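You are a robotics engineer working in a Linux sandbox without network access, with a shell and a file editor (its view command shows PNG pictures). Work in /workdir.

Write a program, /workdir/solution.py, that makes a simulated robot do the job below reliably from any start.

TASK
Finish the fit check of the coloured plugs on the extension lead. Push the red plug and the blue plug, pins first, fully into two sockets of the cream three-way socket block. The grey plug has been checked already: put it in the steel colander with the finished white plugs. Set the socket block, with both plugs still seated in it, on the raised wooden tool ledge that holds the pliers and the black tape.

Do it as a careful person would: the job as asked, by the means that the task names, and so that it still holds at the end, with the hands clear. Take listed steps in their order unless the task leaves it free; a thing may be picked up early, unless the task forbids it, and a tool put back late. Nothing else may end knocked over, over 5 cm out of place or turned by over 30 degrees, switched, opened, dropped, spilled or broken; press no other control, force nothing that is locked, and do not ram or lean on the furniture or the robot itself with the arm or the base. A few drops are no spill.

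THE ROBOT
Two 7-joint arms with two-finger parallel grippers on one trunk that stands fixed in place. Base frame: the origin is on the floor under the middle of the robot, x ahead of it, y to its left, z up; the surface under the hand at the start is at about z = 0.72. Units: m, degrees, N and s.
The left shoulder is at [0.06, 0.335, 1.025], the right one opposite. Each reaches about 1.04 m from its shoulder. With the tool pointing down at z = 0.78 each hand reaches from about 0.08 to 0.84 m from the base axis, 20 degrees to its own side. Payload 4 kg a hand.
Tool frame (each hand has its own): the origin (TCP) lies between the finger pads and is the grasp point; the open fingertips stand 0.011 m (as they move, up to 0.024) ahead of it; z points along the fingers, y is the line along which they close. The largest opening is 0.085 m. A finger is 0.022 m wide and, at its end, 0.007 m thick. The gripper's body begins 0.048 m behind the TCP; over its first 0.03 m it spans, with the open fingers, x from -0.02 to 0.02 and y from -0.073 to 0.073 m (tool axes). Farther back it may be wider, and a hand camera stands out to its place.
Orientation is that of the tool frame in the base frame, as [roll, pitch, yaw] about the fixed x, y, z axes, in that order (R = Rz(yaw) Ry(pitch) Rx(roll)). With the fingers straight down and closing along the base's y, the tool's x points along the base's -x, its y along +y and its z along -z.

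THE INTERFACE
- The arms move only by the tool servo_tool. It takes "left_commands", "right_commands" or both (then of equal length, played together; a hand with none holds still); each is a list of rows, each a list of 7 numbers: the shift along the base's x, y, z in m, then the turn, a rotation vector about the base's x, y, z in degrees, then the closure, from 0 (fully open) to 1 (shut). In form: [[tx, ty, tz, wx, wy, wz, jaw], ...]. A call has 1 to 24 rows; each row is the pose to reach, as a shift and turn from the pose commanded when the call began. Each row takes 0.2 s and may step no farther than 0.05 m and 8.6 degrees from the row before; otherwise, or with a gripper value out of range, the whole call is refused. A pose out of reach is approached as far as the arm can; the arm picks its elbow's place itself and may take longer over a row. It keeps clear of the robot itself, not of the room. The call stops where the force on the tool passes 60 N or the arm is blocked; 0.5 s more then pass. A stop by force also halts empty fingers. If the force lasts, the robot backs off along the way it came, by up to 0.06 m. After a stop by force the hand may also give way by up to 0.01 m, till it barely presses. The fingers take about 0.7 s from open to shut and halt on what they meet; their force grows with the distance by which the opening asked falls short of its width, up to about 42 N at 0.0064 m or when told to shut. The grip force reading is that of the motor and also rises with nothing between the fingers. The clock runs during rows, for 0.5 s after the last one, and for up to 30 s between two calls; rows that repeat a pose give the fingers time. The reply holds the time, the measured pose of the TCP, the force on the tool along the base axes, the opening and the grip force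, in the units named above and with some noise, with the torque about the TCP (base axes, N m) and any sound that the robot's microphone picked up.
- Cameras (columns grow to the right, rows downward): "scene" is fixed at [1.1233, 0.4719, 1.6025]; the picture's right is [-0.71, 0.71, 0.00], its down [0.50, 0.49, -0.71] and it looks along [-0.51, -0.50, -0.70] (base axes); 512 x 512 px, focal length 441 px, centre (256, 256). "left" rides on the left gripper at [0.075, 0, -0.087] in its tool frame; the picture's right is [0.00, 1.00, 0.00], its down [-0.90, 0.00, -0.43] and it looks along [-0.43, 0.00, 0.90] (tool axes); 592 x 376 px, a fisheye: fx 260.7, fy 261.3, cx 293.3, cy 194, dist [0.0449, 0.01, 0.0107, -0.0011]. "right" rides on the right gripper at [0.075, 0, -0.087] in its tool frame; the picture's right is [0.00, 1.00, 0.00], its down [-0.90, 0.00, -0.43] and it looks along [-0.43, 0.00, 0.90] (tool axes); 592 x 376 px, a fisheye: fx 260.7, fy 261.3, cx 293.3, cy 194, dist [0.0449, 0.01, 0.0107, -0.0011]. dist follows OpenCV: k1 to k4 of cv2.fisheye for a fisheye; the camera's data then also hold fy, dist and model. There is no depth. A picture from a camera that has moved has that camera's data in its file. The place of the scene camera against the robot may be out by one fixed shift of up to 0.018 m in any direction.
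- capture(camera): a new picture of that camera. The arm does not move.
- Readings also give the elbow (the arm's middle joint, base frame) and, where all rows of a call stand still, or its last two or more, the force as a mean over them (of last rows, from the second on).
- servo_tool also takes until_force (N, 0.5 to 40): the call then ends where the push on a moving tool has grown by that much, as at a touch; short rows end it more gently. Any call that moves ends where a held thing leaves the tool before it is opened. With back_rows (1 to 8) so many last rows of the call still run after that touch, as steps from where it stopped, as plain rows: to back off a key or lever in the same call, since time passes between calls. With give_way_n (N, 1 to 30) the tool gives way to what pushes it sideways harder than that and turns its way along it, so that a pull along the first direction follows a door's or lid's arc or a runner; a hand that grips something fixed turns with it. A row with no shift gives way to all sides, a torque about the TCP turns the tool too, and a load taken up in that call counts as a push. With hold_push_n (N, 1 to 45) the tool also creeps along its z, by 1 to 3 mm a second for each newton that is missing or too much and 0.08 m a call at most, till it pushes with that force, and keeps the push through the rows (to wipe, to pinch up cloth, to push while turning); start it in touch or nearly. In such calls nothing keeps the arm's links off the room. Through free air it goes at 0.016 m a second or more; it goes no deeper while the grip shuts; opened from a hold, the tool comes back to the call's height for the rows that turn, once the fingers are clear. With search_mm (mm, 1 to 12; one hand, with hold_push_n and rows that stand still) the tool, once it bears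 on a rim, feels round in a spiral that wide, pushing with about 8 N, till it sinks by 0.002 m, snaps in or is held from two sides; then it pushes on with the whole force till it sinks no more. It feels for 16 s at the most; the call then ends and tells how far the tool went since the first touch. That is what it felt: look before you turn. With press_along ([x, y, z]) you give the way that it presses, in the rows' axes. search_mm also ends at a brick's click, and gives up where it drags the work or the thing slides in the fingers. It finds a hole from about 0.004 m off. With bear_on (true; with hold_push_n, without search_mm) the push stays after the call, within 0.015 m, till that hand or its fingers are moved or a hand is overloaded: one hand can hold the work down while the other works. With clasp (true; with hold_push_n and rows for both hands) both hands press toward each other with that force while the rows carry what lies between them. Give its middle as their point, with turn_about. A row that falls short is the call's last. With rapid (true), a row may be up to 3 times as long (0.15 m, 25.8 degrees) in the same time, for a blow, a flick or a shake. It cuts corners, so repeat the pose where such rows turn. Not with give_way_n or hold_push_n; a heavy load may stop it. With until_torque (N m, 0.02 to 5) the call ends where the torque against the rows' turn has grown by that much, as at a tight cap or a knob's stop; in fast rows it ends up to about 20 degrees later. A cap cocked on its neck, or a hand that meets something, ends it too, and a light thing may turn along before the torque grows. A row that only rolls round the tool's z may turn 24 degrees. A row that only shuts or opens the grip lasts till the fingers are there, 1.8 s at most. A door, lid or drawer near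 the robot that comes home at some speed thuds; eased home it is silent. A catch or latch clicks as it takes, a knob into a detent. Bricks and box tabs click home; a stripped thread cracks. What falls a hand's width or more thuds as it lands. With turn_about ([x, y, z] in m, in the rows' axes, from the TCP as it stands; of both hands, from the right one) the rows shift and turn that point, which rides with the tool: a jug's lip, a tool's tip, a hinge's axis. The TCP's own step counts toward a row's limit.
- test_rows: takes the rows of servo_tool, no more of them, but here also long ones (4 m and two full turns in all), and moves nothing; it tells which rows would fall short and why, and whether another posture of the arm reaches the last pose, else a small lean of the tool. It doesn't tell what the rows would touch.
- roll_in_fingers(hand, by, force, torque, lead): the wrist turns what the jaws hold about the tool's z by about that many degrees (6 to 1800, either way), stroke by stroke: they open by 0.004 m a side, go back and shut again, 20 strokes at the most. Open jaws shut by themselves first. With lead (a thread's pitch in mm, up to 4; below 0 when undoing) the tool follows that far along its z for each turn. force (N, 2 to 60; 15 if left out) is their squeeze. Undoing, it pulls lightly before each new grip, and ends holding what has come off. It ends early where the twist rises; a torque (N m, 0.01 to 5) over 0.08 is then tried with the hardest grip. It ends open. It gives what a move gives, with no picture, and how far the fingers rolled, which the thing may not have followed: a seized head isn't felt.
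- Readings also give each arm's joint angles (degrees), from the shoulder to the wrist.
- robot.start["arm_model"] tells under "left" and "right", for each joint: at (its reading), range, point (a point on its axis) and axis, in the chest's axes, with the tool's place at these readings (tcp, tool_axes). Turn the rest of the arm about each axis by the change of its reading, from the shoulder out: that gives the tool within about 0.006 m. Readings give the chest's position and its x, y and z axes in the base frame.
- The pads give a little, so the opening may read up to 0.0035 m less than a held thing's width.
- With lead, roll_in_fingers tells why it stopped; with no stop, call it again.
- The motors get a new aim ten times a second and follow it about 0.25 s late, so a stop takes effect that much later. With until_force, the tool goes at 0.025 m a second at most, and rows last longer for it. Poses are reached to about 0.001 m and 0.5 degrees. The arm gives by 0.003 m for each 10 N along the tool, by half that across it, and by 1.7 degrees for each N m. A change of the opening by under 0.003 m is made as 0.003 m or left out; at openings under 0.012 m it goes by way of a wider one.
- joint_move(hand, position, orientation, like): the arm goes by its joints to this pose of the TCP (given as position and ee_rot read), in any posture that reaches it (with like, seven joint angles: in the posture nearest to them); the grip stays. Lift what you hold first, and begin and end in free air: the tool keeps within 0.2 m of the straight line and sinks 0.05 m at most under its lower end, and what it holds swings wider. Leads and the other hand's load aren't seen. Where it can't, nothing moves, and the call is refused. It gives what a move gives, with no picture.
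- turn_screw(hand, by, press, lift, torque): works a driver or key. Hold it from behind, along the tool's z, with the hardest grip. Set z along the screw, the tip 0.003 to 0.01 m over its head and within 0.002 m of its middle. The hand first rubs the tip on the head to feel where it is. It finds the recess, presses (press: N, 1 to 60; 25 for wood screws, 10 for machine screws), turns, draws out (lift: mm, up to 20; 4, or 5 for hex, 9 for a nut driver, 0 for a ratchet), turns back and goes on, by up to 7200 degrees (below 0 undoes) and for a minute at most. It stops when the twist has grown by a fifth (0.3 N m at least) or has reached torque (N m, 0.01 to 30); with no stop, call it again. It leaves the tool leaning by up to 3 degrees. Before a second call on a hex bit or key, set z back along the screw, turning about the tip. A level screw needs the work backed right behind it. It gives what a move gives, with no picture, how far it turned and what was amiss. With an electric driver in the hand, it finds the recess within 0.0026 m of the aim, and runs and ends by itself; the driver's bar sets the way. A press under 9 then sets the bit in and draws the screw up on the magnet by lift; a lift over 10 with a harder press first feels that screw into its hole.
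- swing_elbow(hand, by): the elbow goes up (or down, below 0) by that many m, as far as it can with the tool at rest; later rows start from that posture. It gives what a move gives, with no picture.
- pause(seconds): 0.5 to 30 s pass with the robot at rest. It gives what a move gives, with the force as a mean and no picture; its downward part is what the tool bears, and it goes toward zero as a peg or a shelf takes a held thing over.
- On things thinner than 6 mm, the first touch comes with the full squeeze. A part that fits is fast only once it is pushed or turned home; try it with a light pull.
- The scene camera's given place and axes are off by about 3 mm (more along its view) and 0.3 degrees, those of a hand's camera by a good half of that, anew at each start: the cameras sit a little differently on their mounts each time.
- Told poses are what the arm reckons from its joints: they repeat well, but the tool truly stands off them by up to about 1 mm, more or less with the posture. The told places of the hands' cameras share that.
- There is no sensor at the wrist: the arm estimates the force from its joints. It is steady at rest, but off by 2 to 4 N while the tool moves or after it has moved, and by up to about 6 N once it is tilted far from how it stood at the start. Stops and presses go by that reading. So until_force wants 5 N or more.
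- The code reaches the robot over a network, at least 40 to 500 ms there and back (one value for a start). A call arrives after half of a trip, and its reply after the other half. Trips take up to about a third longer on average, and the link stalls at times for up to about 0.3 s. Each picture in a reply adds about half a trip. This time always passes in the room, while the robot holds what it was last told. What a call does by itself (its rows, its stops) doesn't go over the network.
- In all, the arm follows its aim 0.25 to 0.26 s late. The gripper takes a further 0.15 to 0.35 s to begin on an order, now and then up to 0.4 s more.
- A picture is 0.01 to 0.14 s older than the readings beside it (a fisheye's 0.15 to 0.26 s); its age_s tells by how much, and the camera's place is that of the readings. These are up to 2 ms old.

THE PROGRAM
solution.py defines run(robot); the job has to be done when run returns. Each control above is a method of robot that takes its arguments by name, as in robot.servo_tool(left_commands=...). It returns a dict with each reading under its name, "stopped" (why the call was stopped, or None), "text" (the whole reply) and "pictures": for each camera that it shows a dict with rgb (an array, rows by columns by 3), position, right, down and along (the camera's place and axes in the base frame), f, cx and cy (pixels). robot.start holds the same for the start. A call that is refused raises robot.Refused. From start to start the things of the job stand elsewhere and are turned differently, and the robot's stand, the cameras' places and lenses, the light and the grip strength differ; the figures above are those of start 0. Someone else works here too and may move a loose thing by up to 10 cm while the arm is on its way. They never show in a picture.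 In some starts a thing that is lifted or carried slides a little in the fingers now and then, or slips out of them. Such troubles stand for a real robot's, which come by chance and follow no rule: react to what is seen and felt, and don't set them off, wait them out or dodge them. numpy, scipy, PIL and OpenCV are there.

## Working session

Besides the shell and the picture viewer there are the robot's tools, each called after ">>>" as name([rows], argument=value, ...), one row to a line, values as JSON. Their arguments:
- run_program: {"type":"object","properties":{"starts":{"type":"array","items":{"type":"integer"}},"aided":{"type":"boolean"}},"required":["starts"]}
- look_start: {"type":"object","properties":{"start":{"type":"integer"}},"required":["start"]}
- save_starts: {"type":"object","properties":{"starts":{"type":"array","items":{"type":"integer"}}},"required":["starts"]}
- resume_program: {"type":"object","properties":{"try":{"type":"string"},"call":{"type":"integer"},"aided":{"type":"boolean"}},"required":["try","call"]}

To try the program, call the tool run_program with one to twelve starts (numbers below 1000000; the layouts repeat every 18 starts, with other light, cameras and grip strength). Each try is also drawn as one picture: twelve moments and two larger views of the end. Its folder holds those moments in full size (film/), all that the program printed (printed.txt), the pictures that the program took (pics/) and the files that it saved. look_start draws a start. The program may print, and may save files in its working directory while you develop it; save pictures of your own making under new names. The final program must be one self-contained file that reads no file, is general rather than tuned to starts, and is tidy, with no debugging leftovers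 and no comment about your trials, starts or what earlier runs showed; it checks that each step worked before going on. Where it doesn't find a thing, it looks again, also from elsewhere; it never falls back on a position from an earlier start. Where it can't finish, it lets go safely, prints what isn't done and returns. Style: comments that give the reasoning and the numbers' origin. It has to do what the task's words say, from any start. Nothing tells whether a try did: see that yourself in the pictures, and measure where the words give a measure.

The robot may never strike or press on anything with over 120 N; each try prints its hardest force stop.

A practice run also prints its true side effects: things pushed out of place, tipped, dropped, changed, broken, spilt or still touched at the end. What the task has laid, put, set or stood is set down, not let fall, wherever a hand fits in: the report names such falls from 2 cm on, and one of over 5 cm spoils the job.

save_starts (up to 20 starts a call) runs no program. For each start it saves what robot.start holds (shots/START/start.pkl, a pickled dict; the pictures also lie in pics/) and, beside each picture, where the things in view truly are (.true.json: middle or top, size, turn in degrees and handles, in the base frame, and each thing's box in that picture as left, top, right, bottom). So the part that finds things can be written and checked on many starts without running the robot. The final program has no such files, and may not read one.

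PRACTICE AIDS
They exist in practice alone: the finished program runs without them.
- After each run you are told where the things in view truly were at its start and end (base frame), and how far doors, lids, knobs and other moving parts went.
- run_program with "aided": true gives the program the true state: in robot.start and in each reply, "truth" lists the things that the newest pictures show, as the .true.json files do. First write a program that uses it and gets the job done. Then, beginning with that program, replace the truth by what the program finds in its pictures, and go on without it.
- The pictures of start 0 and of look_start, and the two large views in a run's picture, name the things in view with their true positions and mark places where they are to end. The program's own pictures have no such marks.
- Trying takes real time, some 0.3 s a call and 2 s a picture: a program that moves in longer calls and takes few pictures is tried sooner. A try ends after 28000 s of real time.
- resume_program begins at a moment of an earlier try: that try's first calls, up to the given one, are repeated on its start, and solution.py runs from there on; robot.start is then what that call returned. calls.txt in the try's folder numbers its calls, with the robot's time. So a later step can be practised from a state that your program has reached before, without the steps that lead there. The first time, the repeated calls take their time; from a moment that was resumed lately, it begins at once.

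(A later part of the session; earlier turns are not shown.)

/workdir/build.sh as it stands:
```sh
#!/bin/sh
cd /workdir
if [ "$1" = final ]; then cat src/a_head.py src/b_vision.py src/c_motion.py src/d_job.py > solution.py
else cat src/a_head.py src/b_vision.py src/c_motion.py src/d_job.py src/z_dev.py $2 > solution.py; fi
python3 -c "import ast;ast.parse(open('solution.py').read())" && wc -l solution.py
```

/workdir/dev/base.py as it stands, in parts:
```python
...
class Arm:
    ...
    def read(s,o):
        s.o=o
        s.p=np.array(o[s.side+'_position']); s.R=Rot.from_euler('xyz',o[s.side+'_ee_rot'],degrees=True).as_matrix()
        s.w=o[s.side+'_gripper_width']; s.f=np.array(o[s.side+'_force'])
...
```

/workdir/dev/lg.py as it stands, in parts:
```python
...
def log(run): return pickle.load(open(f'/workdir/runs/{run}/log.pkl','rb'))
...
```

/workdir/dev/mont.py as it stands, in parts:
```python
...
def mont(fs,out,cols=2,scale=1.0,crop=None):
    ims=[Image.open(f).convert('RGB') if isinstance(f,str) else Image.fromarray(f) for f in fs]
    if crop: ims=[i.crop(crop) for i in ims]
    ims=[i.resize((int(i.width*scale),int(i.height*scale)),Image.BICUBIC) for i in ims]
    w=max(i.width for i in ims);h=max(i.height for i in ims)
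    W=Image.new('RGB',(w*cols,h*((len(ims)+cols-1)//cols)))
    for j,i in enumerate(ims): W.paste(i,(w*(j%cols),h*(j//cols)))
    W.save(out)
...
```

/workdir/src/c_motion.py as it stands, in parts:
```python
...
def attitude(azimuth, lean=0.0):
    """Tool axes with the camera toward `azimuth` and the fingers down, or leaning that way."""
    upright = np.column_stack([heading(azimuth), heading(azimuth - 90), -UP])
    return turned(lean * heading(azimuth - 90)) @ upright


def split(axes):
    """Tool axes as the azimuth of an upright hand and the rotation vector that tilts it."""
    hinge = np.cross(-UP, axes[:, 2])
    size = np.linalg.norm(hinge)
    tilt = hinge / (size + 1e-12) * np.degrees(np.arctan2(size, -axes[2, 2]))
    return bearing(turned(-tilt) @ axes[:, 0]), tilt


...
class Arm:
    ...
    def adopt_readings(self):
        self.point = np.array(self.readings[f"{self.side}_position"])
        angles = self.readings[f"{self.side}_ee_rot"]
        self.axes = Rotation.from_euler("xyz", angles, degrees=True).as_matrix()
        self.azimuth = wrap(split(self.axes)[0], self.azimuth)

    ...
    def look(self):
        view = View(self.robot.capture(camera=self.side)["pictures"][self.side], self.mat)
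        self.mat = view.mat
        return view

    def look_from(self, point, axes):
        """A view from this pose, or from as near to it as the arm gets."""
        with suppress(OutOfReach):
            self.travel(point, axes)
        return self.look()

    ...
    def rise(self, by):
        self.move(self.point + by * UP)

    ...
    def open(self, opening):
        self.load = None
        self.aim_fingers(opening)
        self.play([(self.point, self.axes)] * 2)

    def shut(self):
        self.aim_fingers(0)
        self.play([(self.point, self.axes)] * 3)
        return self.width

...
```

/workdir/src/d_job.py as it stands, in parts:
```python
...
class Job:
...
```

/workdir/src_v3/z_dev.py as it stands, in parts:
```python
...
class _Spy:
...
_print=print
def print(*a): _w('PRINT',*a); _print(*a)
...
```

```bash
cd /workdir && cat src/d_job.py
```

```text
# --------------------------------------------------------------------------- the job

HOVER = 0.062           # fingertips then pass just over a seated plug
SPARE = 0.0055          # opening to spare on each side of a plug; pictures are good to 3 mm
IN_LEFT = fingertips(PLUG_WIDE) + TIP_GAP - PLUG_THICK / 2     # a plug's middle ahead of the TCP
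IN_RIGHT = fingertips(PLUG_THICK) + 0.007      # its front face: the fingers stay 7 mm back
PIN_REACH = IN_RIGHT + PIN_LONG

# The plug changes hands low over the middle of the desk, its pins 38 degrees off plumb:
# that shares the quarter turn between the wrists and keeps both hands off the desk.
MEETING = np.array([0.52, -0.07, DESK + 0.11])
GIVING = attitude(135, -52)
TAKING = GIVING[:, [1, 2, 0]]

# Places of the right hand from which its camera covers the desk, the first one best.
LOOKOUTS = [(0.56, -0.2), (0.46, -0.05), (0.46, -0.38), (0.66, -0.05), (0.68, -0.35)]
LOOKOUT_HEIGHT = DESK + 0.28

LEAN = 20               # leaning out so adds 0.1 m of reach, enough for the colander
ATTEMPTS = 8            # at each step, before the job is given up


def title(name):
    return "socket block" if name == "block" else f"{name} plug"


def footprint(name):
    """Length and width of a thing about its place; a plug's pins reach as far as its tail."""
    return (BLOCK_LONG, BLOCK_WIDE) if name == "block" else (-2 * PLUG_TAIL, PLUG_WIDE)


def half_turns(angle, near):
    """The angle or its opposite, whichever lies nearer."""
    return wrap(angle, near, 180)


def athwart(block):
    """Axes of the right hand that close along the block, as on a plug standing in it."""
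    return attitude(half_turns(block.angle + 90, 30))


class Job:
    def __init__(self, robot):
        # Each arm rests far out on its own side, so that the other can reach across the desk.
        self.left = Arm(robot, "left", (0.06, 0.335, 1.025), 315,
                        ([0.45, 0.42, LOOKOUT_HEIGHT], 225), [-13, 15, 0, 98, 0, 67, 148])
        self.right = Arm(robot, "right", (0.06, -0.335, 1.025), 20,
                         ([0.42, -0.48, LOOKOUT_HEIGHT], 0), [-22, 14, 0, 99, 0, 67, 22])
        self.places = {}        # what lies on the desk, as last seen
        self.mat_room = None    # where things may be set aside
        self.seated = []        # plugs that stand in the block
        self.finished = set()   # plugs that are known to be where they belong
        self.loose = Counter()  # how often each plug failed to catch
        self.lead_known = False
        self.ledge = None

    def other(self, arm):
        return self.left if arm is self.right else self.right

    # ---- finding things

    def find(self, view, name, grid):
        if name != "block":
            return find_plug(view, name, grid)
        block = find_block(view, grid, self.seated)
        if block and not self.seated and name in self.places:
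            block.angle = half_turns(block.angle, self.places[name].angle)
        return block

    def survey(self, *needed):
        """Find afresh all that lies on the desk, from more places till the needed are seen.

        The green plug is no part of the job; it is noted only to keep the fingers off it.
        """
        names = [name for name in ("block", "red", "blue", "grey", "green")
                 if name not in self.seated and name not in self.finished]
        found = {}
        self.left.park()
        for i, point in enumerate(LOOKOUTS):
            view = self.right.look_from(at_height(point, LOOKOUT_HEIGHT), attitude(0))
            if i == 0:
                self.mat_room = room_on_mat(view)
            for name in names:
                place = found.get(name) or self.find(view, name, WORKSPACE)
                if place:
                    found[name] = place
            if all(name in found for name in needed):
                known = self.places | found
                self.places = {name: known[name] for name in names if name in known}
                return
        missing = [title(name) for name in needed if name not in found]
        raise Trouble("cannot see the " + " or the ".join(missing))

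    def close_in(self, arm, name, pose):
        """Hover over a thing, following it till it is seen where it was expected.

        pose(place) gives the hand's point and axes. Returns the last view.
        """
        for _ in range(6):
            expected = self.places[name]
            arm.travel(*pose(expected))
            view = arm.look()
            seen = self.find(view, name, Grid.around(expected.point, 0.14))
            if seen is None:
                self.survey(name)
                self.other(arm).park()
                continue
            self.places[name] = seen
            if seen.on_edge:
                self.tip_over(arm, name)
            elif seen.near(expected, 0.015, 15):
                return view
        raise Trouble(f"cannot get a steady look at the {title(name)}")

    def room(self, name, hand, opening):
        """The least gap between the other things and fingers that are lowered at this place."""
        def fingers(wide, thick):
            along, across = np.linspace(-wide, wide, 5) / 2, opening / 2 + np.linspace(0, thick, 4)
            return hand.at(*lattice(along, np.r_[across, -across], [0]))

        low = fingers(FINGER_WIDE, FINGER_THICK)
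        high = fingers(0.04, 0.03)      # the knuckles, level with the tail of a seated plug
        gaps = [place.gap(low, *footprint(other))
                for other, place in self.places.items() if other != name]
        if name != "block":
            gaps += [self.places["block"].shifted(SOCKETS[plug]).gap(high, PLUG_THICK, PLUG_WIDE)
                     for plug in self.seated]
        return min(gaps, default=np.inf)

    def neighbour(self, name):
        """The thing of the job, if any, that stands near enough to be in the fingers' way."""
        gaps = {other: place.gap(self.places[name].point, *footprint(other))
                for other, place in self.places.items() if other not in (name, "green")}
        return min((other for other in gaps if gaps[other] < 0.04), key=gaps.get, default=None)

    def free_spot(self, near, radius):
        """The nearest point that both hands reach and that has this much bare mat round it."""
        points = WORKSPACE.points()
        room = self.mat_room.copy()
        for arm in (self.left, self.right):
            room[apart(points, arm.shoulder) > WRIST_REACH - 0.04] = -1
        usable = points[room >= min(radius, room.max())]
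        return usable[np.argmin(apart(usable, near))]

    # ---- handling things

    def pick(self, arm, name, attitudes, clear_way=True):
        """Grip a thing across its width, in the first of attitudes(place) that is in reach.

        With clear_way, a neighbour that leaves no room for the fingers is moved first.
        Returns by how much the grip is higher than usual.
        """
        width, spare = (BLOCK_WIDE, 0.009) if name == "block" else (PLUG_WIDE, SPARE)
        opening = width + 2 * spare
        shifts = ([(along * 0.001, 0) for along in (0, -14, 14, -28, 28)] if name == "block"
                  else [(0, across * 0.001) for across in sorted(range(-4, 5), key=abs)])

        def pose(place, height=TIP_GAP + HOVER, along=0.0, across=0.0):
            for axes in attitudes(place):
                if arm.reaches(tcp_for(place.point, axes, width), axes):
                    return tcp_for(place.at(along, across, height), axes, width), axes
            raise Trouble(f"the {title(name)} is out of the {arm.side} hand's reach")

        def gap(shift):     # the least room on either side of the fingers; 7 mm is plenty
            room = self.room(name, self.places[name].shifted(*shift), opening)
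            # The fingers taper, so they wedge their way into a gap that is 3 mm too narrow.
            return min(room + 0.003, spare - abs(shift[1]), 0.007)

        for attempt in range(4):
            self.other(arm).park()
            self.uncover(arm, name, pose, opening)
            shifts.sort(key=gap, reverse=True)
            neighbour = self.neighbour(name)
            if clear_way and neighbour and (attempt == 2 or gap(shifts[0]) < 0):
                self.set_aside(neighbour, clear_way=False)
                clear_way = False
                continue
            point, axes = pose(self.places[name], TIP_GAP, *shifts[attempt])
            # When nothing else helps, the lead is gripped along with the block.
            slack = LEAD_THICK if name == "block" and attempt == 3 else 0.0025
            if arm.grip(point, axes, width, opening, slack):
                if name != "block":
                    del self.places[name]
                return arm.point[2] - point[2]
            arm.rise(HOVER)
        raise Trouble(f"the fingers find no clean grip on the {title(name)}")

    def tip_over(self, arm, name):
        """Lay a plug that stands on its edge flat, by brushing its top toward the freer side."""
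        plug, opening, jaw = self.places[name], 0.05, arm.jaw
        side = max((1, -1), key=lambda k: self.room(name, plug.shifted(0, k * 0.02), 0))
        axes = attitude(half_turns(plug.angle, arm.azimuth))
        # The fingertips pass over the block and over the plug once it lies.
        start, end = (tcp_for(plug.at(0, side * across, BLOCK_HIGH + 0.002), axes, opening)
                      for across in (0.005, 0.04))
        arm.aim_fingers(opening)
        arm.move(at_height(start, arm.point[2]), axes)
        if not arm.lower(start[2], step=0.005):
            arm.move(end, step=0.01)
        arm.jaw = jaw
        arm.rise(HOVER)

    def set_down(self, arm, lowest):
        """Lower what is held till it stands, and let go; `lowest` bounds the fingertips."""
        if not arm.lower(tcp_for(lowest * UP, arm.axes, arm.load)[2]):
            raise Trouble("nothing took the held thing where it was to be set down")
        arm.open(arm.load + 0.011)

    def put_on_desk(self, arm, spot):
        tips = partial(tcp_for, axes=arm.axes, opening=arm.load)
        arm.move(at_height(arm.point, max(arm.point[2], tips(spot + 0.03 * UP)[2])))
        arm.move(at_height(tips(spot), arm.point[2]))
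        self.set_down(arm, DESK - 0.008)
        arm.rise(HOVER)

    def set_aside(self, name, clear_way=True):
        """Move a thing, with the nearer hand, to the nearest bare spot that both hands reach."""
        point = self.places[name].point
        arm = min((self.left, self.right), key=lambda arm: apart(arm.shoulder, point))
        spot = self.free_spot(point, footprint(name)[0] / 2 + 0.017)
        self.pick(arm, name, lambda at: [attitude(half_turns(at.angle, arm.middle))], clear_way)
        if name != "block":
            arm.move(at_height(arm.point, CLEAR - 0.03))
        self.put_on_desk(arm, spot)
        self.survey(name)

    def bring_in_reach(self, arm, name, attitudes):
        """Have the other hand move a thing nearer if this one cannot reach it."""
        place = self.places[name]
        if not any(arm.reaches(tcp_for(place.point, axes, 0), axes) for axes in attitudes(place)):
            self.set_aside(name)

    # ---- the lead

    def find_lead_end(self):
        """Turn the block's x to its lead, which shows as a dark spot on one end face."""
        block, marks = self.places["block"], {}
        axes = athwart(block)
        for end in (1, -1):
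            view = self.right.look_from(block.at(end * 0.13, 0, 0.135) - 0.02 * axes[:, 0], axes)
            seen = self.find(view, "block", Grid.around(block.point, 0.08))
            if not (seen and seen.near(block, 0.015, 15)):
                raise Trouble("the socket block is no longer where it was")
            marks[end] = lead_mark(view, seen, end)
        if marks[-1] > marks[1]:
            block.angle = wrap(block.angle + 180)
        self.lead_known = True

    def uncover(self, arm, name, pose, opening):
        """Hover over a thing as close_in does, and take the lead off it if it lies there."""
        for lifts_left in range(4, -1, -1):
            arm.aim_fingers(opening)
            view = self.close_in(arm, name, pose)
            covered = lead_on_top(view, name, self.places[name], self.seated)
            if not (len(covered) and lifts_left):
                return
            self.lift_lead(arm, name, covered)

    def lift_lead(self, arm, name, covered):
        """Pinch the lead and carry it sideways off a thing, by a short way and not onto another."""
        neighbours = apart(covered[:, None], covered) < 0.02
        stretch = covered[neighbours[np.argmax(neighbours.sum(1))]]
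        middle = stretch.mean(0)
        across = np.linalg.svd(stretch - middle)[2][1]
        corners = self.places[name].at(*(BLOCK_OUTLINE if name == "block" else PLUG_OUTLINE).T)

        def shift(way):     # 25 mm more than it takes, as the lead springs back
            return way * (((corners - middle) @ way).max() + 0.025)

        def cost(way):
            others = [apart(middle + shift(way), place.point)
                      for other, place in self.places.items() if other != name]
            return np.linalg.norm(shift(way)) - min(others + [0.05])

        axes = attitude(half_turns(bearing(across) + 90, arm.middle))
        point = tcp_for(middle + 0.0007 * UP, axes, 0)
        arm.aim_fingers(0.018)
        arm.move(at_height(point, arm.point[2]), axes)
        arm.move(point + 0.02 * UP)
        if arm.lower(point[2]):
            arm.rise(0.001)
        if 0.001 < arm.shut() < LEAD_THICK + 0.002:
            arm.rise(0.008)
            arm.move(arm.point + shift(min((across, -across), key=cost)), step=0.012)
            arm.lower(point[2])
        arm.open(0.018)
        arm.rise(0.03)

    # ---- the plugs

    def seat_plugs(self):
        self.right.park()       # into a posture from which its wrist can turn either way
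        while waiting := [name for name in SOCKETS if name not in self.finished]:
            self.seat_next(waiting)

    def seat_next(self, waiting):
        def upright(place):
            return [attitude(place.angle)]

        def above(block):
            return block.at(0, 0, 0.1), athwart(block)

        def leeway(name):
            """How far this plug, once seated, would stand from one that is yet to be gripped."""
            socket = self.places["block"].at(SOCKETS[name])
            return min([apart(socket, self.places[other].point)
                        for other in waiting if other != name] + [0.07])

        name = next((name for name in waiting if name in self.seated), None)
        if name is None:
            self.survey("block", *waiting)
            self.bring_in_reach(self.right, "block", upright)
            self.uncover(self.right, "block", above, FULL_OPENING)
            if not self.lead_known:
                self.find_lead_end()
            name = max(waiting, key=leeway)
            self.bring_in_reach(self.left, name, upright)
            self.hand_over(self.pick(self.left, name, upright))
            self.insert(name)
        while not self.caught(name):
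            self.insert(name)
        self.finished.add(name)

    def hand_over(self, raised):
        """Pass the plug from the left hand, which gripped it `raised` too high, to the right."""
        left, right, pins = self.left, self.right, TAKING[:, 2]
        left.move(at_height(left.point, MEETING[2]))
        left.move(MEETING - GIVING @ [PLUG_FRONT, 0, IN_LEFT + raised], GIVING)
        point = MEETING - IN_RIGHT * pins
        right.aim_fingers(PLUG_THICK + 0.021)
        right.move(point - 0.06 * pins, TAKING)
        right.move(point, step=0.015)
        taken = abs(right.shut() - PLUG_THICK) < 0.003
        if taken:
            right.load = PLUG_THICK
            left.open(0.05)
            left.move(left.point - 0.06 * GIVING[:, 2])
            # Half upright first, so that the move by the joints does not swing the hand low.
            left.move(np.array([0.45, 0.12, DESK + 0.23]), attitude(160, -20))
            left.park()
        else:
            right.open(PLUG_THICK + 0.021)
            right.move(point - 0.06 * pins)
            raise Trouble("the right hand did not get hold of the plug")

    def over_socket(self, name, block, height, share=1.0):
        """The right hand's pose over a plug's socket, or that share of the way out to it."""
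        return block.at(share * SOCKETS[name], 0, height), athwart(block)

    def enter_socket(self, name):
        """Try to lower the pins of the plug in the right hand into their holes."""
        right, touching = self.right, BLOCK_HIGH + PIN_REACH
        self.close_in(right, "block", partial(self.over_socket, name, height=touching + 0.04))
        # Standing the pins on the block midway between two sockets tells how far they
        # stick out of the hand, and brings them into the plane of the holes.
        block = self.places["block"]
        point, axes = self.over_socket(name, block, touching, 0.5)
        right.move(point + 0.016 * UP, axes)
        touched = right.lower(point[2] - 0.016)
        top = right.height
        shift = pin_to_hole(right.look(), block, name, Place(right.point, right.azimuth))
        if touched and shift is not None:
            right.rise(0.003)
            right.move(right.point + shift, step=0.005)
            right.lower(top - PIN_LONG, step=0.002)
            if right.height > top - 0.004:      # on the holes' rims: feel round for them
                right.move(at_height(right.point, top + 0.002))
                right.play([(right.point, right.axes)] * 3, hold_push_n=10, search_mm=4)
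            if right.height < top - 0.004:
                return True
        right.move(at_height(right.point, top + 0.04))
        return False

    def insert(self, name):
        """Push the plug in the right hand into its socket, and let go."""
        right = self.right
        right.snapped = False
        if not any(self.enter_socket(name) for _ in range(4)):
            raise Trouble(f"the pins of the {name} plug do not enter the socket")
        right.lower(right.point[2] - PIN_LONG - 0.025, PUSH, step=0.002)
        self.seated.append(name)
        right.open(PLUG_THICK + 0.012)
        right.rise(0.045)

    def caught(self, name):
        """Whether a plug in the block is fast. If not, it ends in the right hand again."""
        right = self.right
        if right.snapped:
            return True
        # It may have slid in the fingers under the push, so it is pressed again from behind.
        view = self.close_in(right, "block", partial(self.over_socket, name, height=0.11))
        block = self.places["block"]
        if block.rated(standing_rating(view, name)) < 0.3:
            self.seated.remove(name)
            raise Trouble(f"the {name} plug is not in its socket")
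        tail, axes = self.over_socket(name, block, SEATED_HIGH + fingertips(0))
        right.aim_fingers(0)
        right.move(tail + 0.022 * UP, axes)
        right.shut()
        right.lower(tail[2] - 0.02, PUSH, step=0.002)
        proud = right.height - tail[2]
        flush = -0.004 < proud < 0.002      # the arm gives a little under the push
        right.move(tail + 0.022 * UP)
        if right.snapped or (flush and self.loose[name] == 2):
            return True

        # Still no snap: a light pull takes the block along, or else the plug comes out.
        right.open(PLUG_THICK + 0.016)
        right.lower(block.point[2] + BLOCK_HIGH + IN_RIGHT + max(proud, 0))
        if abs(right.shut() - PLUG_THICK) > 0.004:
            right.open(PLUG_THICK + 0.016)
            raise Trouble(f"the fingers find no {name} plug in its socket")
        before = right.look()
        right.rise(0.01)
        if came_along(before, right.look(), block, 0.01):
            right.lower(right.point[2] - 0.015)
            right.open(PLUG_THICK + 0.012)
            right.rise(0.045)
            return True
        right.load = PLUG_THICK
        self.seated.remove(name)
        right.rise(0.045)
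        if not flush:
            raise Trouble(f"the {name} plug stood {proud:.3f} m proud of the block")
        self.loose[name] += 1
        if not self.seated:     # the block's ends may have been mistaken
            block.angle = wrap(block.angle + 180)
        return False

    # ---- the colander

    def see_colander(self, lookouts):
        for point in lookouts:
            view = self.right.look_from(at_height(point, DESK + 0.24), attitude(0, LEAN))
            colander = find_colander(view)
            if colander:
                return colander.point
        raise Trouble("cannot see the colander")

    def hover_over_colander(self, middle, height):
        """Follow the colander till it is seen where expected; returns its middle and the view."""
        for _ in range(3):
            expected = middle
            self.right.move(at_height(expected - [0.02, 0, 0], height), attitude(0, LEAN))
            view = self.right.look()
            seen = find_colander(view)
            middle = seen.point if seen else self.see_colander([expected - [0.06, 0, 0]])
            if seen and apart(middle, expected) < 0.015:
                return middle, view
        raise Trouble("cannot get a steady look at the colander")

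    def put_grey_away(self):
        middle = self.see_colander([(0.68, -0.2), (0.72, -0.38), (0.66, -0.05)])
        try:
            self.survey("grey")
        except Trouble:     # it may have slipped out of the fingers over the colander
            middle, view = self.hover_over_colander(middle, CLEAR + 0.02)
            if not grey_inside(view, middle):
                raise
            print("the grey plug fell into the colander instead of being set down")
        else:
            self.carry_grey(middle)
        self.finished.add("grey")

    def carry_grey(self, middle):
        """Lower the grey plug into the colander till the white plugs bear it."""
        def leaning(plug):      # gripped with the lean that it is set down with, it lands level
            return [attitude(half_turns(plug.angle, 0), LEAN)]

        right = self.right
        self.bring_in_reach(right, "grey", leaning)
        self.pick(right, "grey", leaning)
        right.move(at_height(right.point, CLEAR))
        self.hover_over_colander(middle, CLEAR + 0.01)
        right.move(at_height(right.point, DESK + COLANDER_HIGH))
        self.set_down(right, DESK - 0.003)
        spot = right.point
        right.move(at_height(spot, CLEAR + 0.02))
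        seen = find_colander(right.look())
        if seen and apart(seen.point, spot) > COLANDER_RADIUS - 0.03:
            raise Trouble("the colander was no longer under the grey plug")

    # ---- the ledge

    def see_ledge(self):
        """Find the ledge, which stays put, and look down on its front part."""
        self.right.park()
        for point in ((0.5, 0.25), (0.58, 0.35), (0.5, 0.15), (0.42, 0.3)):
            if self.ledge is None:
                view = self.left.look_from(at_height(point, LOOKOUT_HEIGHT), attitude(180))
                self.ledge = find_ledge(view)
        if self.ledge is None:
            raise Trouble("cannot see the ledge")
        return self.left.look_from(at_height(self.ledge.at(0.11), LOOKOUT_HEIGHT), attitude(180))

    def stands_well(self, view, block):
        """Whether the block is wholly on the ledge, with both plugs in it."""
        along, across = self.ledge.local(block.at(*BLOCK_OUTLINE.T))
        return (along.min() > 0.01 and np.abs(across).max() < LEDGE_WIDE / 2 - 0.01
                and all(block.rated(standing_rating(view, name)) > 0.3 for name in SOCKETS))

    def shelve_block(self):
        """Carry the block to the ledge till it is seen standing there with both plugs."""
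        def grips(block):
            """Either way round, whichever keeps the wrist in range; leaning if need be."""
            azimuth = wrap(block.angle, 225)
            return [attitude(azimuth + 180 * (azimuth < 170), lean) for lean in (0, LEAN, -LEAN)]

        left, lane = self.left, None
        for _ in range(3):
            view = self.see_ledge()
            block = find_block(view, Grid.around(self.ledge.at(0.1), LEDGE_WIDE / 2), self.seated)
            if block and self.stands_well(view, block):
                left.park()
                return
            if block:
                self.places = {"block": block}
                lane = lane or self.ledge.shifted(self.ledge.local(block.point)[0])
            else:
                lane = free_lane(view, self.ledge)
                self.survey("block")
                self.bring_in_reach(left, "block", grips)
            self.pick(left, "block", grips)
            self.carry_block(lane)
        raise Trouble("the socket block does not stand well on the ledge")

    def carry_block(self, lane):
        """The block lands with its lead end still over the ledge's near side, so that the
        lead hangs clear of it, and is then slid to the middle with the lead trailing."""
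        left = self.left
        axes = turned((lane.angle - 90 - self.places["block"].angle) * UP) @ left.axes

        def over(across, height):
            return tcp_for(lane.at(0, across, TIP_GAP + height), axes, BLOCK_WIDE)

        # It is top-heavy with its plugs, so it is carried low till it is beside the ledge.
        beside = over(-LEDGE_WIDE / 2 - BLOCK_LONG, 0.025)
        left.rise(0.025)
        left.move(at_height(beside, left.point[2]), axes, step=0.03)
        left.move(beside)
        left.move(over(-LEDGE_WIDE / 2 + 0.033, 0.025))
        if not left.lower(over(0, -0.012)[2]):
            self.ledge = None
            raise Trouble("the ledge is not where it was seen")
        left.move(at_height(over(-0.01, 0), left.point[2] + 0.0005), step=0.012)
        self.set_down(left, lane.point[2] - 0.012)
        left.rise(HOVER)

    # ---- after a mishap

    def let_go(self, arm):
        """Open fingers that are shut on what stays where it is, such as the lead."""
        if arm.jaw == 1 and not arm.load:
            arm.open(arm.width + 0.012)

    def unload(self, arm):
        if arm.load:
            self.other(arm).park()
            arm.move(at_height(arm.point, max(arm.point[2], CLEAR - 0.02)))
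            self.put_on_desk(arm, self.free_spot(arm.point, 0.06))

    def recover(self):
        """Set down whatever is still held, and bring both hands up and out of the way."""
        for action in (self.let_go, self.unload, Arm.park):
            for arm in (self.right, self.left):
                try:
                    action(arm)
                except Trouble as trouble:
                    print(f"clearing the {arm.side} hand: {trouble}")

    def attempt(self, words, step):
        """Try a step, from where things then stand, till it works; False if it never does."""
        for _ in range(ATTEMPTS):
            try:
                step()
                return True
            except Trouble as trouble:
                print(f"trying to {words}: {trouble}")
                self.recover()
        return False


def run(robot):
    job = Job(robot)
    steps = [("seat the red and blue plugs", job.seat_plugs),
             ("put the grey plug in the colander", job.put_grey_away),
             ("set the socket block on the ledge", job.shelve_block)]
    for i, (words, step) in enumerate(steps):
        if not job.attempt(words, step):
            print("not done: " + "; ".join(words for words, _ in steps[i:]))
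            return
    print("all done")
```

```bash
cd /workdir && ls runs | tail -20; cat dev/rp.py dev/t6.py dev/lv.sh dev/sum.sh; cat src/z_dev.py; ls runs/027_start688101 runs/027_start688101/film runs/027_start681139/pics | head -120
```

```text
025_start63
025_start67
026_start107366
026_start146405
026_start263703
026_start501147
026_start650396
026_start667392
026_start70090
026_start744277
026_start975751
027_start261148
027_start468305
027_start55306
027_start58854
027_start681139
027_start688101
027_start691092
027_start73340
027_start740507
import sys,os
os.environ['OMP_NUM_THREADS']='1'
sys.path.insert(0,'/workdir/dev')
from lg import *
exec(open('/workdir/src/a_head.py').read()); exec(open('/workdir/src/b_vision.py').read())
def views(run):
    mats={}
    for i,e in enumerate(log(run)):
        v=View(e['pic'],mats.get(e['cam'])); mats[e['cam']]=v.mat
        yield i,e,v
exec(open('/workdir/dev/rp.py').read())
import glob
from multiprocessing import Pool
def one(run):
    out=[];seen=set()
    for i,e,v in views(run):
        if 'see_ledge' not in e['tag']: continue
        t=tr(e,'tool ledge')
        if t is None: continue
        b=tr(e,'three-way socket block'); on=bool(b and b['centre'][2]>0.8)
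        key=(tuple(np.round(v.origin,2)),on)
        if key in seen: continue
        seen.add(key)
        p=find_ledge(v)
        out.append((run,i,on,np.round(v.origin[0]-t['top'][0],2),None if p is None else np.round(1000*(p.point-t['top']+[0.166,-0.01,0])[:2]),None if p is None else (round(p.angle,1),round(p.score,2))))
    return out
runs=sorted(r.split('/')[-2] for r in glob.glob('/workdir/runs/01[1-9]*/log.pkl'))
with Pool(2) as P: R=sum(P.map(one,runs),[])
ok=[r for r in R if r[4] is not None]
E=np.array([r[4] for r in ok]); print(len(R),len(ok),E.mean(0),E.std(0),np.abs(E).max(0),sorted(r[5][1] for r in ok)[:10], np.abs([r[5][0] for r in ok]).max())
for r in R:
    if r[4] is None or np.abs(r[4]).max()>6: print(r)
#!/bin/sh
# compact log view: run from to
sed -n "$2,$3p" /workdir/runs/$1/log.txt | sed -E 's/([0-9]\.[0-9]{3})[0-9]/\1/g; s/<(seat_plug|shelve_block|put_grey_away|pick)//; s/^ +/ /' | cut -c1-${4:-130}
#!/bin/sh
for r in /workdir/runs/$1_*; do echo "== $(basename $r): $(tail -1 $r/calls.txt | cut -d' ' -f1-3) snaps $(grep -c 'heard: snap' $r/log.txt) lifts $(grep -c 'shut<lift_lead' $r/log.txt)"; grep -E "PRINT|Error|heard: [^s]|left the tool|= came_along" $r/log.txt | cut -c1-170 | head -${2:-8}; done


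# ---- development hooks
import pickle as _pk, inspect as _ins, time as _tm, traceback as _tb
_run=run; _L=[]; _P=[]; _T={}
def _w(*a): _L.append(' '.join(str(x) for x in a))
def _who(n=2): return '<'.join([f.function for f in _ins.stack()[n:] if f.function not in ('run','call','<genexpr>','<listcomp>','<lambda>','play','move','wrapped','look','<module>','_run_code','_run_module_as_main')][:3])
class _Spy:
    def __init__(s,r): s.r=r; s.start=r.start; s.Refused=r.Refused; s.n=0; s.note(r.start)
    def note(s,o):
        for t in o.get('truth') or []:
            old=_T.get(t['name']); _T[t['name']]=t
            if old and 'centre' in t and t['name'].split()[0] in('red','blue','grey','three-way','steel','green') and (np.abs(np.subtract(old['centre'],t['centre'])).max()>0.0015 or abs(old.get('tilt',0)-t.get('tilt',0))>1):
                _w('      T',t['name'][:9],t['centre'],t.get('yaw'),t.get('tilt'))
    def __getattr__(s,name):
        def call(**kw):
            o=getattr(s.r,name)(**kw); s.n+=1; who=_who()
            side=kw.get('camera') or kw.get('hand') or ('left' if 'left_commands' in kw else 'right')
            if name=='capture':
                _w(s.n,'PIC',len(_P),side,who); _P.append(dict(tag=who,cam=side,pic=o['pictures'][side],truth=o.get('truth') or [],read={k:v for k,v in o.items() if k.startswith(('left_','right_'))})); s.note(o)
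            else:
                ex=[l[:150].replace('; the commanded pose is now the measured one','') for l in o['text'].split('\n') if not l.startswith(('left_','right_','chest','t:','left joints','right joints'))]
                ex=['TOUCH' if 'as much as was asked' in l else l for l in ex]
                _w(s.n,o['t'],side[0].upper(),who,o[side+'_position'],'w',o[side+'_gripper_width'],'f',o[side+'_force'][2],[round(v) for v in o[side+'_joint angles']] if name=='joint_move' or [l for l in ex if l!='TOUCH'] else '',*ex)
            return o
        return call
def _fmt(r):
    if isinstance(r,Place): return f'Place({np.round(r.point[:2],4)} {r.angle:.1f} s{r.score:.2f})'
    if isinstance(r,np.ndarray): return str(np.round(r,4)) if r.size<6 else f'n{r.size} {r.min():.3f}..{r.max():.3f}'
    if isinstance(r,(float,np.floating,tuple)): return str(np.round(r,4))
    return str(r)
def _spy(f):
    def wrapped(*a,**k):
        r=f(*a,**k)
        if _P and f.__name__.startswith(('find','lead_on','lead_m','pin')): _P[-1].setdefault('calls',[]).append((f.__name__,[(tuple(x.point),x.angle) if isinstance(x,Place) else x for x in a[1:] if not isinstance(x,Grid)].__repr__(),(r.point,r.angle,r.score) if isinstance(r,Place) else r))
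        _w('      =',f.__name__,*[x for x in a if isinstance(x,(str,int))],_fmt(r))
        return r
    return wrapped
for _n in ('find_plug','find_block','lead_on_top','came_along','lead_mark','pin_to_hole','find_colander','find_ledge','free_lane'): globals()[_n]=_spy(globals()[_n])
for _n in ('free_spot','caught'): setattr(Job,_n,_spy(getattr(Job,_n)))
_print=print
def print(*a): _w('PRINT',*a); _print(*a)
def run(robot):
    try: _run(_Spy(robot))
    except Exception: _w(_tb.format_exc()); raise
    finally:
        _pk.dump(_P,open('log.pkl','wb')); open('log.txt','w').write('\n'.join(_L)+'\n')
runs/027_start681139/pics:
000_left.json
000_left.png
000_right.json
000_right.png
000_scene.json
000_scene.png
006_right.json
006_right.png
009_right.json
009_right.png
014_right.json
014_right.png
018_right.json
018_right.png
024_left.json
024_left.png
044_right.json
044_right.png
048_right.json
048_right.png
059_right.json
059_right.png
063_right.json
063_right.png
069_left.json
069_left.png
088_right.json
088_right.png
092_right.json
092_right.png
102_right.json
102_right.png
105_right.json
105_right.png
108_right.json
108_right.png
115_right.json
115_right.png
121_right.json
121_right.png
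126_left.json
126_left.png
128_left.json
128_left.png
132_left.json
132_left.png
135_left.json
135_left.png
139_left.json
139_left.png
142_left.json
142_left.png
146_left.json
146_left.png
149_left.json
149_left.png
153_left.json
153_left.png

runs/027_start688101:
calls.txt
film
film.png
log.pkl
log.txt
pics
printed.txt
solution.py

runs/027_start688101/film:
00_0s.png
01_19s.png
02_30s.png
03_51s.png
04_72s.png
05_87s.png
06_108s.png
07_124s.png
08_148s.png
09_179s.png
10_202s.png
11_225s.png
```

```bash
cd /workdir && cat runs/027_start688101/calls.txt | head -40; sh dev/lv.sh 027_start688101 8 36 330
```

```text
1 6.9 s joint_move
2 10.5 s joint_move
3 12.6 s servo_tool
4 12.7 s capture
5 15.9 s servo_tool
6 16.9 s servo_tool
7 16.9 s capture
8 18.7 s servo_tool
9 20.0 s servo_tool
10 20.8 s servo_tool
11 20.8 s capture
12 23.3 s servo_tool
13 24.0 s servo_tool
14 24.1 s capture
15 25.8 s servo_tool
16 29.9 s joint_move
17 33.7 s servo_tool
18 34.6 s servo_tool
19 34.7 s capture
20 36.3 s servo_tool
21 38.1 s servo_tool
22 44.0 s servo_tool
23 45.2 s servo_tool
24 48.3 s servo_tool
25 51.0 s servo_tool
26 52.4 s servo_tool
27 58.3 s servo_tool
28 59.7 s servo_tool
29 60.6 s servo_tool
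30 63.1 s servo_tool
31 65.5 s joint_move
32 67.3 s servo_tool
33 68.7 s servo_tool
34 69.7 s servo_tool
35 72.0 s joint_move
36 74.9 s servo_tool
37 74.9 s capture
38 78.9 s servo_tool
39 79.0 s capture
40 82.8 s servo_tool
 = find_plug grey Place([ 0.556 -0.250] -179.4 s0.97)
 = find_plug green Place([ 0.537 -0.398] -179.4 s0.91)
5 15.9 R travel<close_in<uncover [0.470, -0.109, 0.869] w 0.085 f -1.6 
6 16.9 R travel<close_in<uncover [0.470, -0.109, 0.819] w 0.085 f -0.1 
7 PIC 1 right close_in<uncover<seat_next
 = find_block Place([ 0.468 -0.108] -87.8 s1.67)
 = lead_on_top block []
8 18.7 R travel<look_from<find_lead_end [0.470, -0.109, 0.870] w 0.085 f -3.0 
9 20.0 R travel<look_from<find_lead_end [0.452, -0.239, 0.869] w 0.085 f -2.7 
10 20.8 R travel<look_from<find_lead_end [0.453, -0.238, 0.854] w 0.085 f 1.0 
11 PIC 2 right look_from<find_lead_end<seat_next
 = find_block Place([ 0.468 -0.108] -87.8 s1.54)
 = lead_mark 1 0.037
12 23.3 R travel<look_from<find_lead_end [0.443, 0.020, 0.869] w 0.085 f -2.3 
13 24.0 R travel<look_from<find_lead_end [0.443, 0.021, 0.854] w 0.085 f -1.6 
14 PIC 3 right look_from<find_lead_end<seat_next
 = find_block Place([ 0.468 -0.110] -87.8 s1.55)
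 = lead_mark -1 0.203
15 25.8 R park<seat_next [0.442, 0.021, 0.939] w 0.085 f -2.7 
16 29.9 R park<seat_next [0.419, -0.480, 1.000] w 0.085 f -0.9 [-21, 14, 3, 99, 0, 67, 23]
17 33.7 L travel<close_in<uncover [0.508, -0.025, 0.870] w 0.039 f -1.9 
18 34.6 L travel<close_in<uncover [0.509, -0.025, 0.808] w 0.039 f -1.1 
19 PIC 4 left close_in<uncover
 = find_plug blue Place([ 0.501 -0.027] -180.0 s0.80)
 = lead_on_top blue []
20 36.3 L grip<seat_next [0.502, -0.028, 0.772] w 0.039 f -1.7 
21 38.1 L lower<grip [0.502, -0.028, 0.746] w 0.039 f -0.3 
22 44.0 L shut<grip [0.500, -0.041, 0.749] w 0.029 f -1.2 
23 45.2 L hand_over<seat_nexts [0.498, -0.040, 0.832] w 0.029 f -2.4 
```

```bash
cd /workdir && sh dev/lv.sh 027_start688101 36 62 230; cat runs/027_start688101/printed.txt | head; ls runs/027_start688101/pics | head -40
```

```text
23 45.2 L hand_over<seat_nexts [0.498, -0.040, 0.832] w 0.029 f -2.4 
24 48.3 L hand_over<seat_nexts [0.514, -0.065, 0.848] w 0.029 f 0.3 
25 51.0 R hand_over<seat_nexts [0.559, -0.109, 0.901] w 0.036 f -0.7 
26 52.4 R hand_over<seat_nexts [0.534, -0.084, 0.854] w 0.036 f 0.2 
27 58.3 R shut<hand_over<seat_next [0.534, -0.083, 0.854] w 0.016 f -1.1 
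28 59.7 L open<hand_over<seat_next [0.514, -0.064, 0.849] w 0.05 f 1.4 
29 60.6 L hand_over<seat_nexts [0.480, -0.031, 0.886] w 0.05 f 0.9 
30 63.1 L hand_over<seat_nexts [0.450, 0.119, 0.950] w 0.05 f -1.1 
31 65.5 L park<hand_over<seat_next [0.449, 0.419, 1.000] w 0.05 f -1.0 [-14, 15, -2, 98, 0, 67, 148]
32 67.3 R travel<close_in<enter_socket [0.494, -0.117, 0.863] w 0.015 f -0.6 [13, 39, -7, 89, -10, 59, 4] stopped in row 7 (right hand): the held thing left the tool
PRINT trying to seat the red and blue plugs: a held thing slipped out near the right hand
33 68.7 R open<let_go<recover [0.494, -0.116, 0.864] w 0.027 f -1.6 
34 69.7 R park<recover<attempt [0.494, -0.117, 0.940] w 0.027 f -2.2 
35 72.0 R park<recover<attempt [0.419, -0.480, 1.000] w 0.027 f -2.8 [-21, 14, 3, 100, -1, 67, 24]
36 74.9 R travel<look_from<survey [0.559, -0.200, 1.000] w 0.027 f -2.5 
37 PIC 5 right look_from<survey<seat_next
 = find_block None
 = find_plug red Place([0.481 0.065] 141.2 s0.63)
 = find_plug blue Place([ 0.441  -0.073] -20.6 s0.79)
 = find_plug grey Place([ 0.555 -0.249] 179.4 s0.95)
 = find_plug green Place([ 0.535 -0.398] -179.4 s0.90)
38 78.9 R travel<look_from<survey [0.459, -0.050, 1.000] w 0.027 f -1.5 
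39 PIC 6 right look_from<survey<seat_next
 = find_block None
40 82.8 R travel<look_from<survey [0.460, -0.378, 0.998] w 0.027 f 0.3 
41 PIC 7 right look_from<survey<seat_next
 = find_block None
trying to seat the red and blue plugs: a held thing slipped out near the right hand
trying to seat the red and blue plugs: cannot see the socket block
trying to seat the red and blue plugs: cannot see the socket block
trying to seat the red and blue plugs: cannot see the socket block
trying to seat the red and blue plugs: cannot see the socket block
trying to seat the red and blue plugs: cannot see the socket block
trying to seat the red and blue plugs: cannot see the socket block
trying to seat the red and blue plugs: cannot see the socket block
not done: seat the red and blue plugs; put the grey plug in the colander; set the socket block on the ledge
000_left.json
000_left.png
000_right.json
000_right.png
000_scene.json
000_scene.png
006_right.json
006_right.png
009_right.json
009_right.png
014_right.json
014_right.png
018_right.json
018_right.png
024_left.json
024_left.png
048_right.json
048_right.png
051_right.json
051_right.png
053_right.json
053_right.png
056_right.json
056_right.png
058_right.json
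058_right.png
062_right.json
062_right.png
065_right.json
065_right.png
067_right.json
067_right.png
070_right.json
070_right.png
072_right.json
072_right.png
076_right.json
076_right.png
079_right.json
079_right.png
```

View /workdir/runs/027_start688101/pics/019_left.png

```text
The path /workdir/runs/027_start688101/pics/019_left.png does not exist. Please provide a valid path.
```

```bash
cd /workdir && cat > /tmp/v1.py <<'E'
exec(open('/workdir/dev/rp.py').read())
from mont import mont
L=log('027_start688101')
ims=[L[i]['pic']['rgb'] for i in (1,4,5,6)]
mont(ims,'/workdir/pics/f688_a.png',2,1.3)
E
python3 /tmp/v1.py; cat dev/mont.py; cat dev/lg.py
```

```text
import sys
from PIL import Image
def mont(fs,out,cols=2,scale=1.0,crop=None):
    ims=[Image.open(f).convert('RGB') if isinstance(f,str) else Image.fromarray(f) for f in fs]
    if crop: ims=[i.crop(crop) for i in ims]
    ims=[i.resize((int(i.width*scale),int(i.height*scale)),Image.BICUBIC) for i in ims]
    w=max(i.width for i in ims);h=max(i.height for i in ims)
    W=Image.new('RGB',(w*cols,h*((len(ims)+cols-1)//cols)))
    for j,i in enumerate(ims): W.paste(i,(w*(j%cols),h*(j//cols)))
    W.save(out)
if __name__=='__main__':
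    mont(sys.argv[4:],sys.argv[1],int(sys.argv[2]),float(sys.argv[3]))
import pickle,glob,sys
sys.path.insert(0,'/workdir/dev')
def log(run): return pickle.load(open(f'/workdir/runs/{run}/log.pkl','rb'))
def get(run,tag,cam=None): return [e for e in log(run) if e['tag']==tag and cam in(None,e['cam'])]
def tr(e,name):
    for t in e['truth']:
        if t['name']==name: return t
```

View /workdir/pics/f688_a.png

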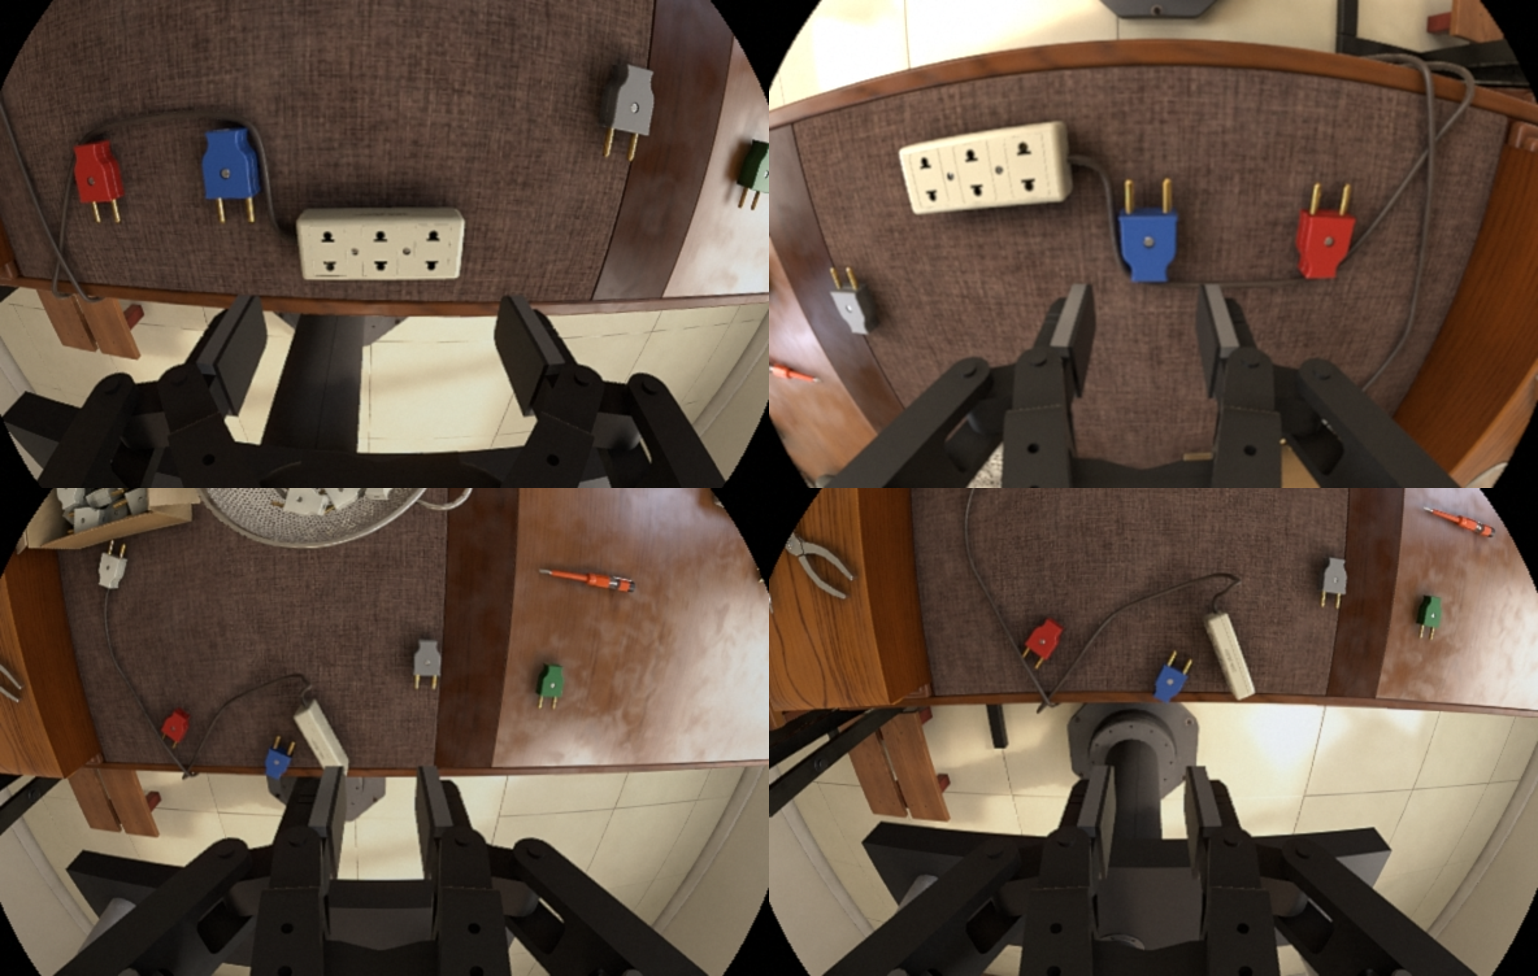

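```bash
cd /workdir && python3 dev/mont.py pics/f688_b.png 2 1.0 runs/027_start688101/film/02_30s.png runs/027_start688101/film/03_51s.png; python3 -c "
from PIL import Image; print(Image.open('/workdir/runs/027_start688101/film/03_51s.png').size)"; cat dev/probe.py
```

```text
(640, 400)

def run(robot):
    # drops the block at several points near the ledge's edge, lets the job recover, and logs how it lay
    job=Job(_Spy(robot)); job.seated=['red','blue']; job.finished={'red','blue','grey'}; job.lead_known=True
    offs=[-0.035,-0.02,-0.005,0.008,-0.028,-0.012,0.0,-0.05]
    orig=Job.carry_block
    def carry(self,lane):
        if not offs: return orig(self,lane)
        off=offs.pop(0); left=self.left
        axes = turned((lane.angle - 90 - self.places["block"].angle) * UP) @ left.axes
        over=lambda a,h: tcp_for(lane.at(0,a,TIP_GAP+h),axes,BLOCK_WIDE)
        left.rise(0.03); left.move(over(-LEDGE_WIDE/2-0.08,0.025),axes,step=0.03)
        left.move(over(-LEDGE_WIDE/2+off,0.025),step=0.03)
        left.open(0.043); left.rise(0.06)
        t=[t for t in robot.capture(camera='scene')['truth'] if 'three' in t['name']]
        print('DROP',off,[(x['centre'],x['yaw'],x.get('tilt')) for x in t])
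        raise Trouble('dropped')
    Job.carry_block=carry
    try:
        job.left.open(0.055); job.recover(); bad=0
        while offs and bad<2:
            n=len(offs)
            with reported('shelve'): job.shelve_block()
            if 'block' in job.finished:
                print('on ledge'); job.finished.remove('block'); job.stands_well=lambda *a: False
            bad=bad+1 if n==len(offs) else 0
            job.recover()
    finally:
        _pk.dump(_P,open('log.pkl','wb')); open('log.txt','w').write('\n'.join(_L)+'\n')
```

View /workdir/pics/f688_b.png

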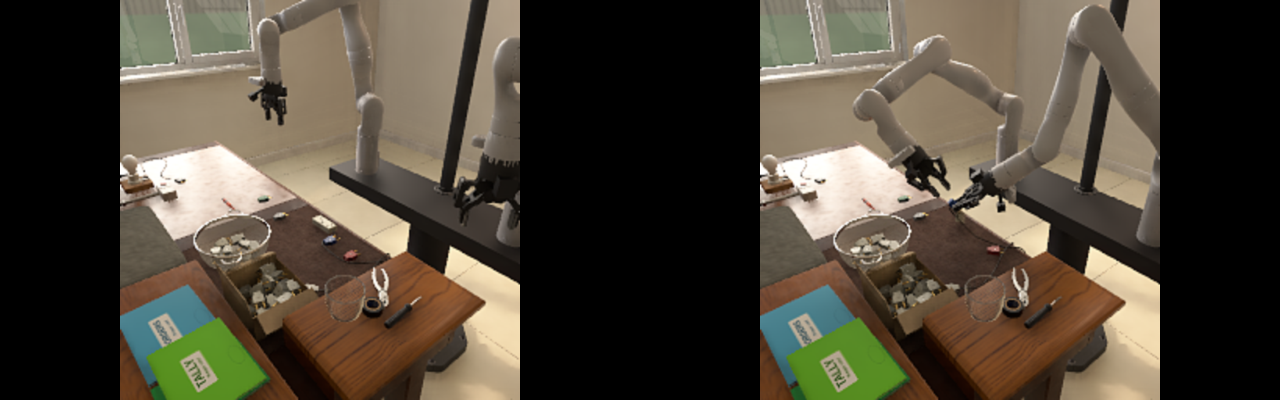

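```bash
cd /workdir && grep -h -A2 "shut<grip" runs/02[67]_*/log.txt | grep -E "shut<grip" | awk '{print $3,$5,$6,$7,$8,$9}' | head -5; python3 - <<'E'
import glob,re
for f in sorted(glob.glob('/workdir/runs/0[12]*/log.txt')):
    L=[l for l in open(f) if re.match(r'\d+ [\d.]+ [LR] ',l)]
    for a,b in zip(L,L[1:]):
        if ' shut<' in b:
            dt=float(b.split()[1])-float(a.split()[1])
            pa,pb=[eval(re.search(r'\[.*?\]',x).group()) for x in (a,b)]
            d=max(abs(x-y) for x,y in zip(pa,pb)) if a.split()[2]==b.split()[2] else 0
            if dt>3.5 or d>0.003: print(f.split('/')[-2],round(dt,1),round(d,4),b.strip()[:150])
E
grep -h "L hand_over<seat_next" runs/027_start740507/log.txt | head -3
cat > dev/p1.py <<'E'

def run(robot):
    r=_Spy(robot)
    try:
        job=Job(r); L=job.left
        L.jaw=1-0.0395/0.085
        L.look()
        L.shut(); _print(L.readings['text']); L.look(); L.adopt_readings()
        L.rise(0.01); L.look(); L.rise(0.02); L.look(); _print(L.readings['text'])
        job.right.look_from(np.array([0.45,-0.22,0.86]),attitude(90,35))
    finally:
        _pk.dump(_P,open('log.pkl','wb')); open('log.txt','w').write('\n'.join(_L)+'\n')
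E
./build.sh dev dev/p1.py
```

```text
L [0.5004, 0.0248, 0.7466] w 0.0284
L [0.4993, -0.0749, 0.746] w 0.0284
R [0.5418, -0.2985, 0.7473] w 0.0284
L [0.5497, -0.1688, 0.7477] w 0.0373
L [0.5524, 0.0229, 0.7456] w 0.0283
011_start36 6.1 0.0004 83 151.9 R shut<hand_over<seat [0.5337, -0.0831, 0.8548] w 0.0177 f 2.9
011_start38 6.0 0.0014 108 189.2 L shut<pick<seat [0.5479, -0.0231, 0.7476] w 0.0296 f 5.5
011_start38 6.0 0.0012 113 203.9 R shut<hand_over<seat [0.5344, -0.0839, 0.852] w 0.0168 f -5.1
011_start51 6.0 0.0005 52 90.1 L shut<pick<seat [0.4973, -0.0264, 0.7464] w 0.0304 f 0.7
020_start22 1.9 0.0035 27 55.0 R shut<hand_over<seat_plug [0.5363, -0.0842, 0.8628] w 0.0 f 15.7
025_start67 6.0 0.0011 124 195.7 R shut<grip<pick [0.6323, -0.1623, 0.7491] w 0.0293 f 5.8
027_start688101 5.9 0.0133 22 44.0 L shut<grip<pick [0.5003, -0.0414, 0.7493] w 0.0295 f -1.2
027_start688101 5.9 0.0006 27 58.3 R shut<hand_over<seat_next [0.5346, -0.0837, 0.854] w 0.0164 f -1.1
22 45.4 L hand_over<seat_next<seat_plugs [0.5462, 0.0246, 0.83] w 0.0283 f -0.2 
23 48.6 L hand_over<seat_next<seat_plugs [0.5143, -0.0648, 0.8496] w 0.0283 f 1.4 
28 58.5 L hand_over<seat_next<seat_plugs [0.4809, -0.0312, 0.8858] w 0.0504 f -0.1 
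1376 solution.py
```

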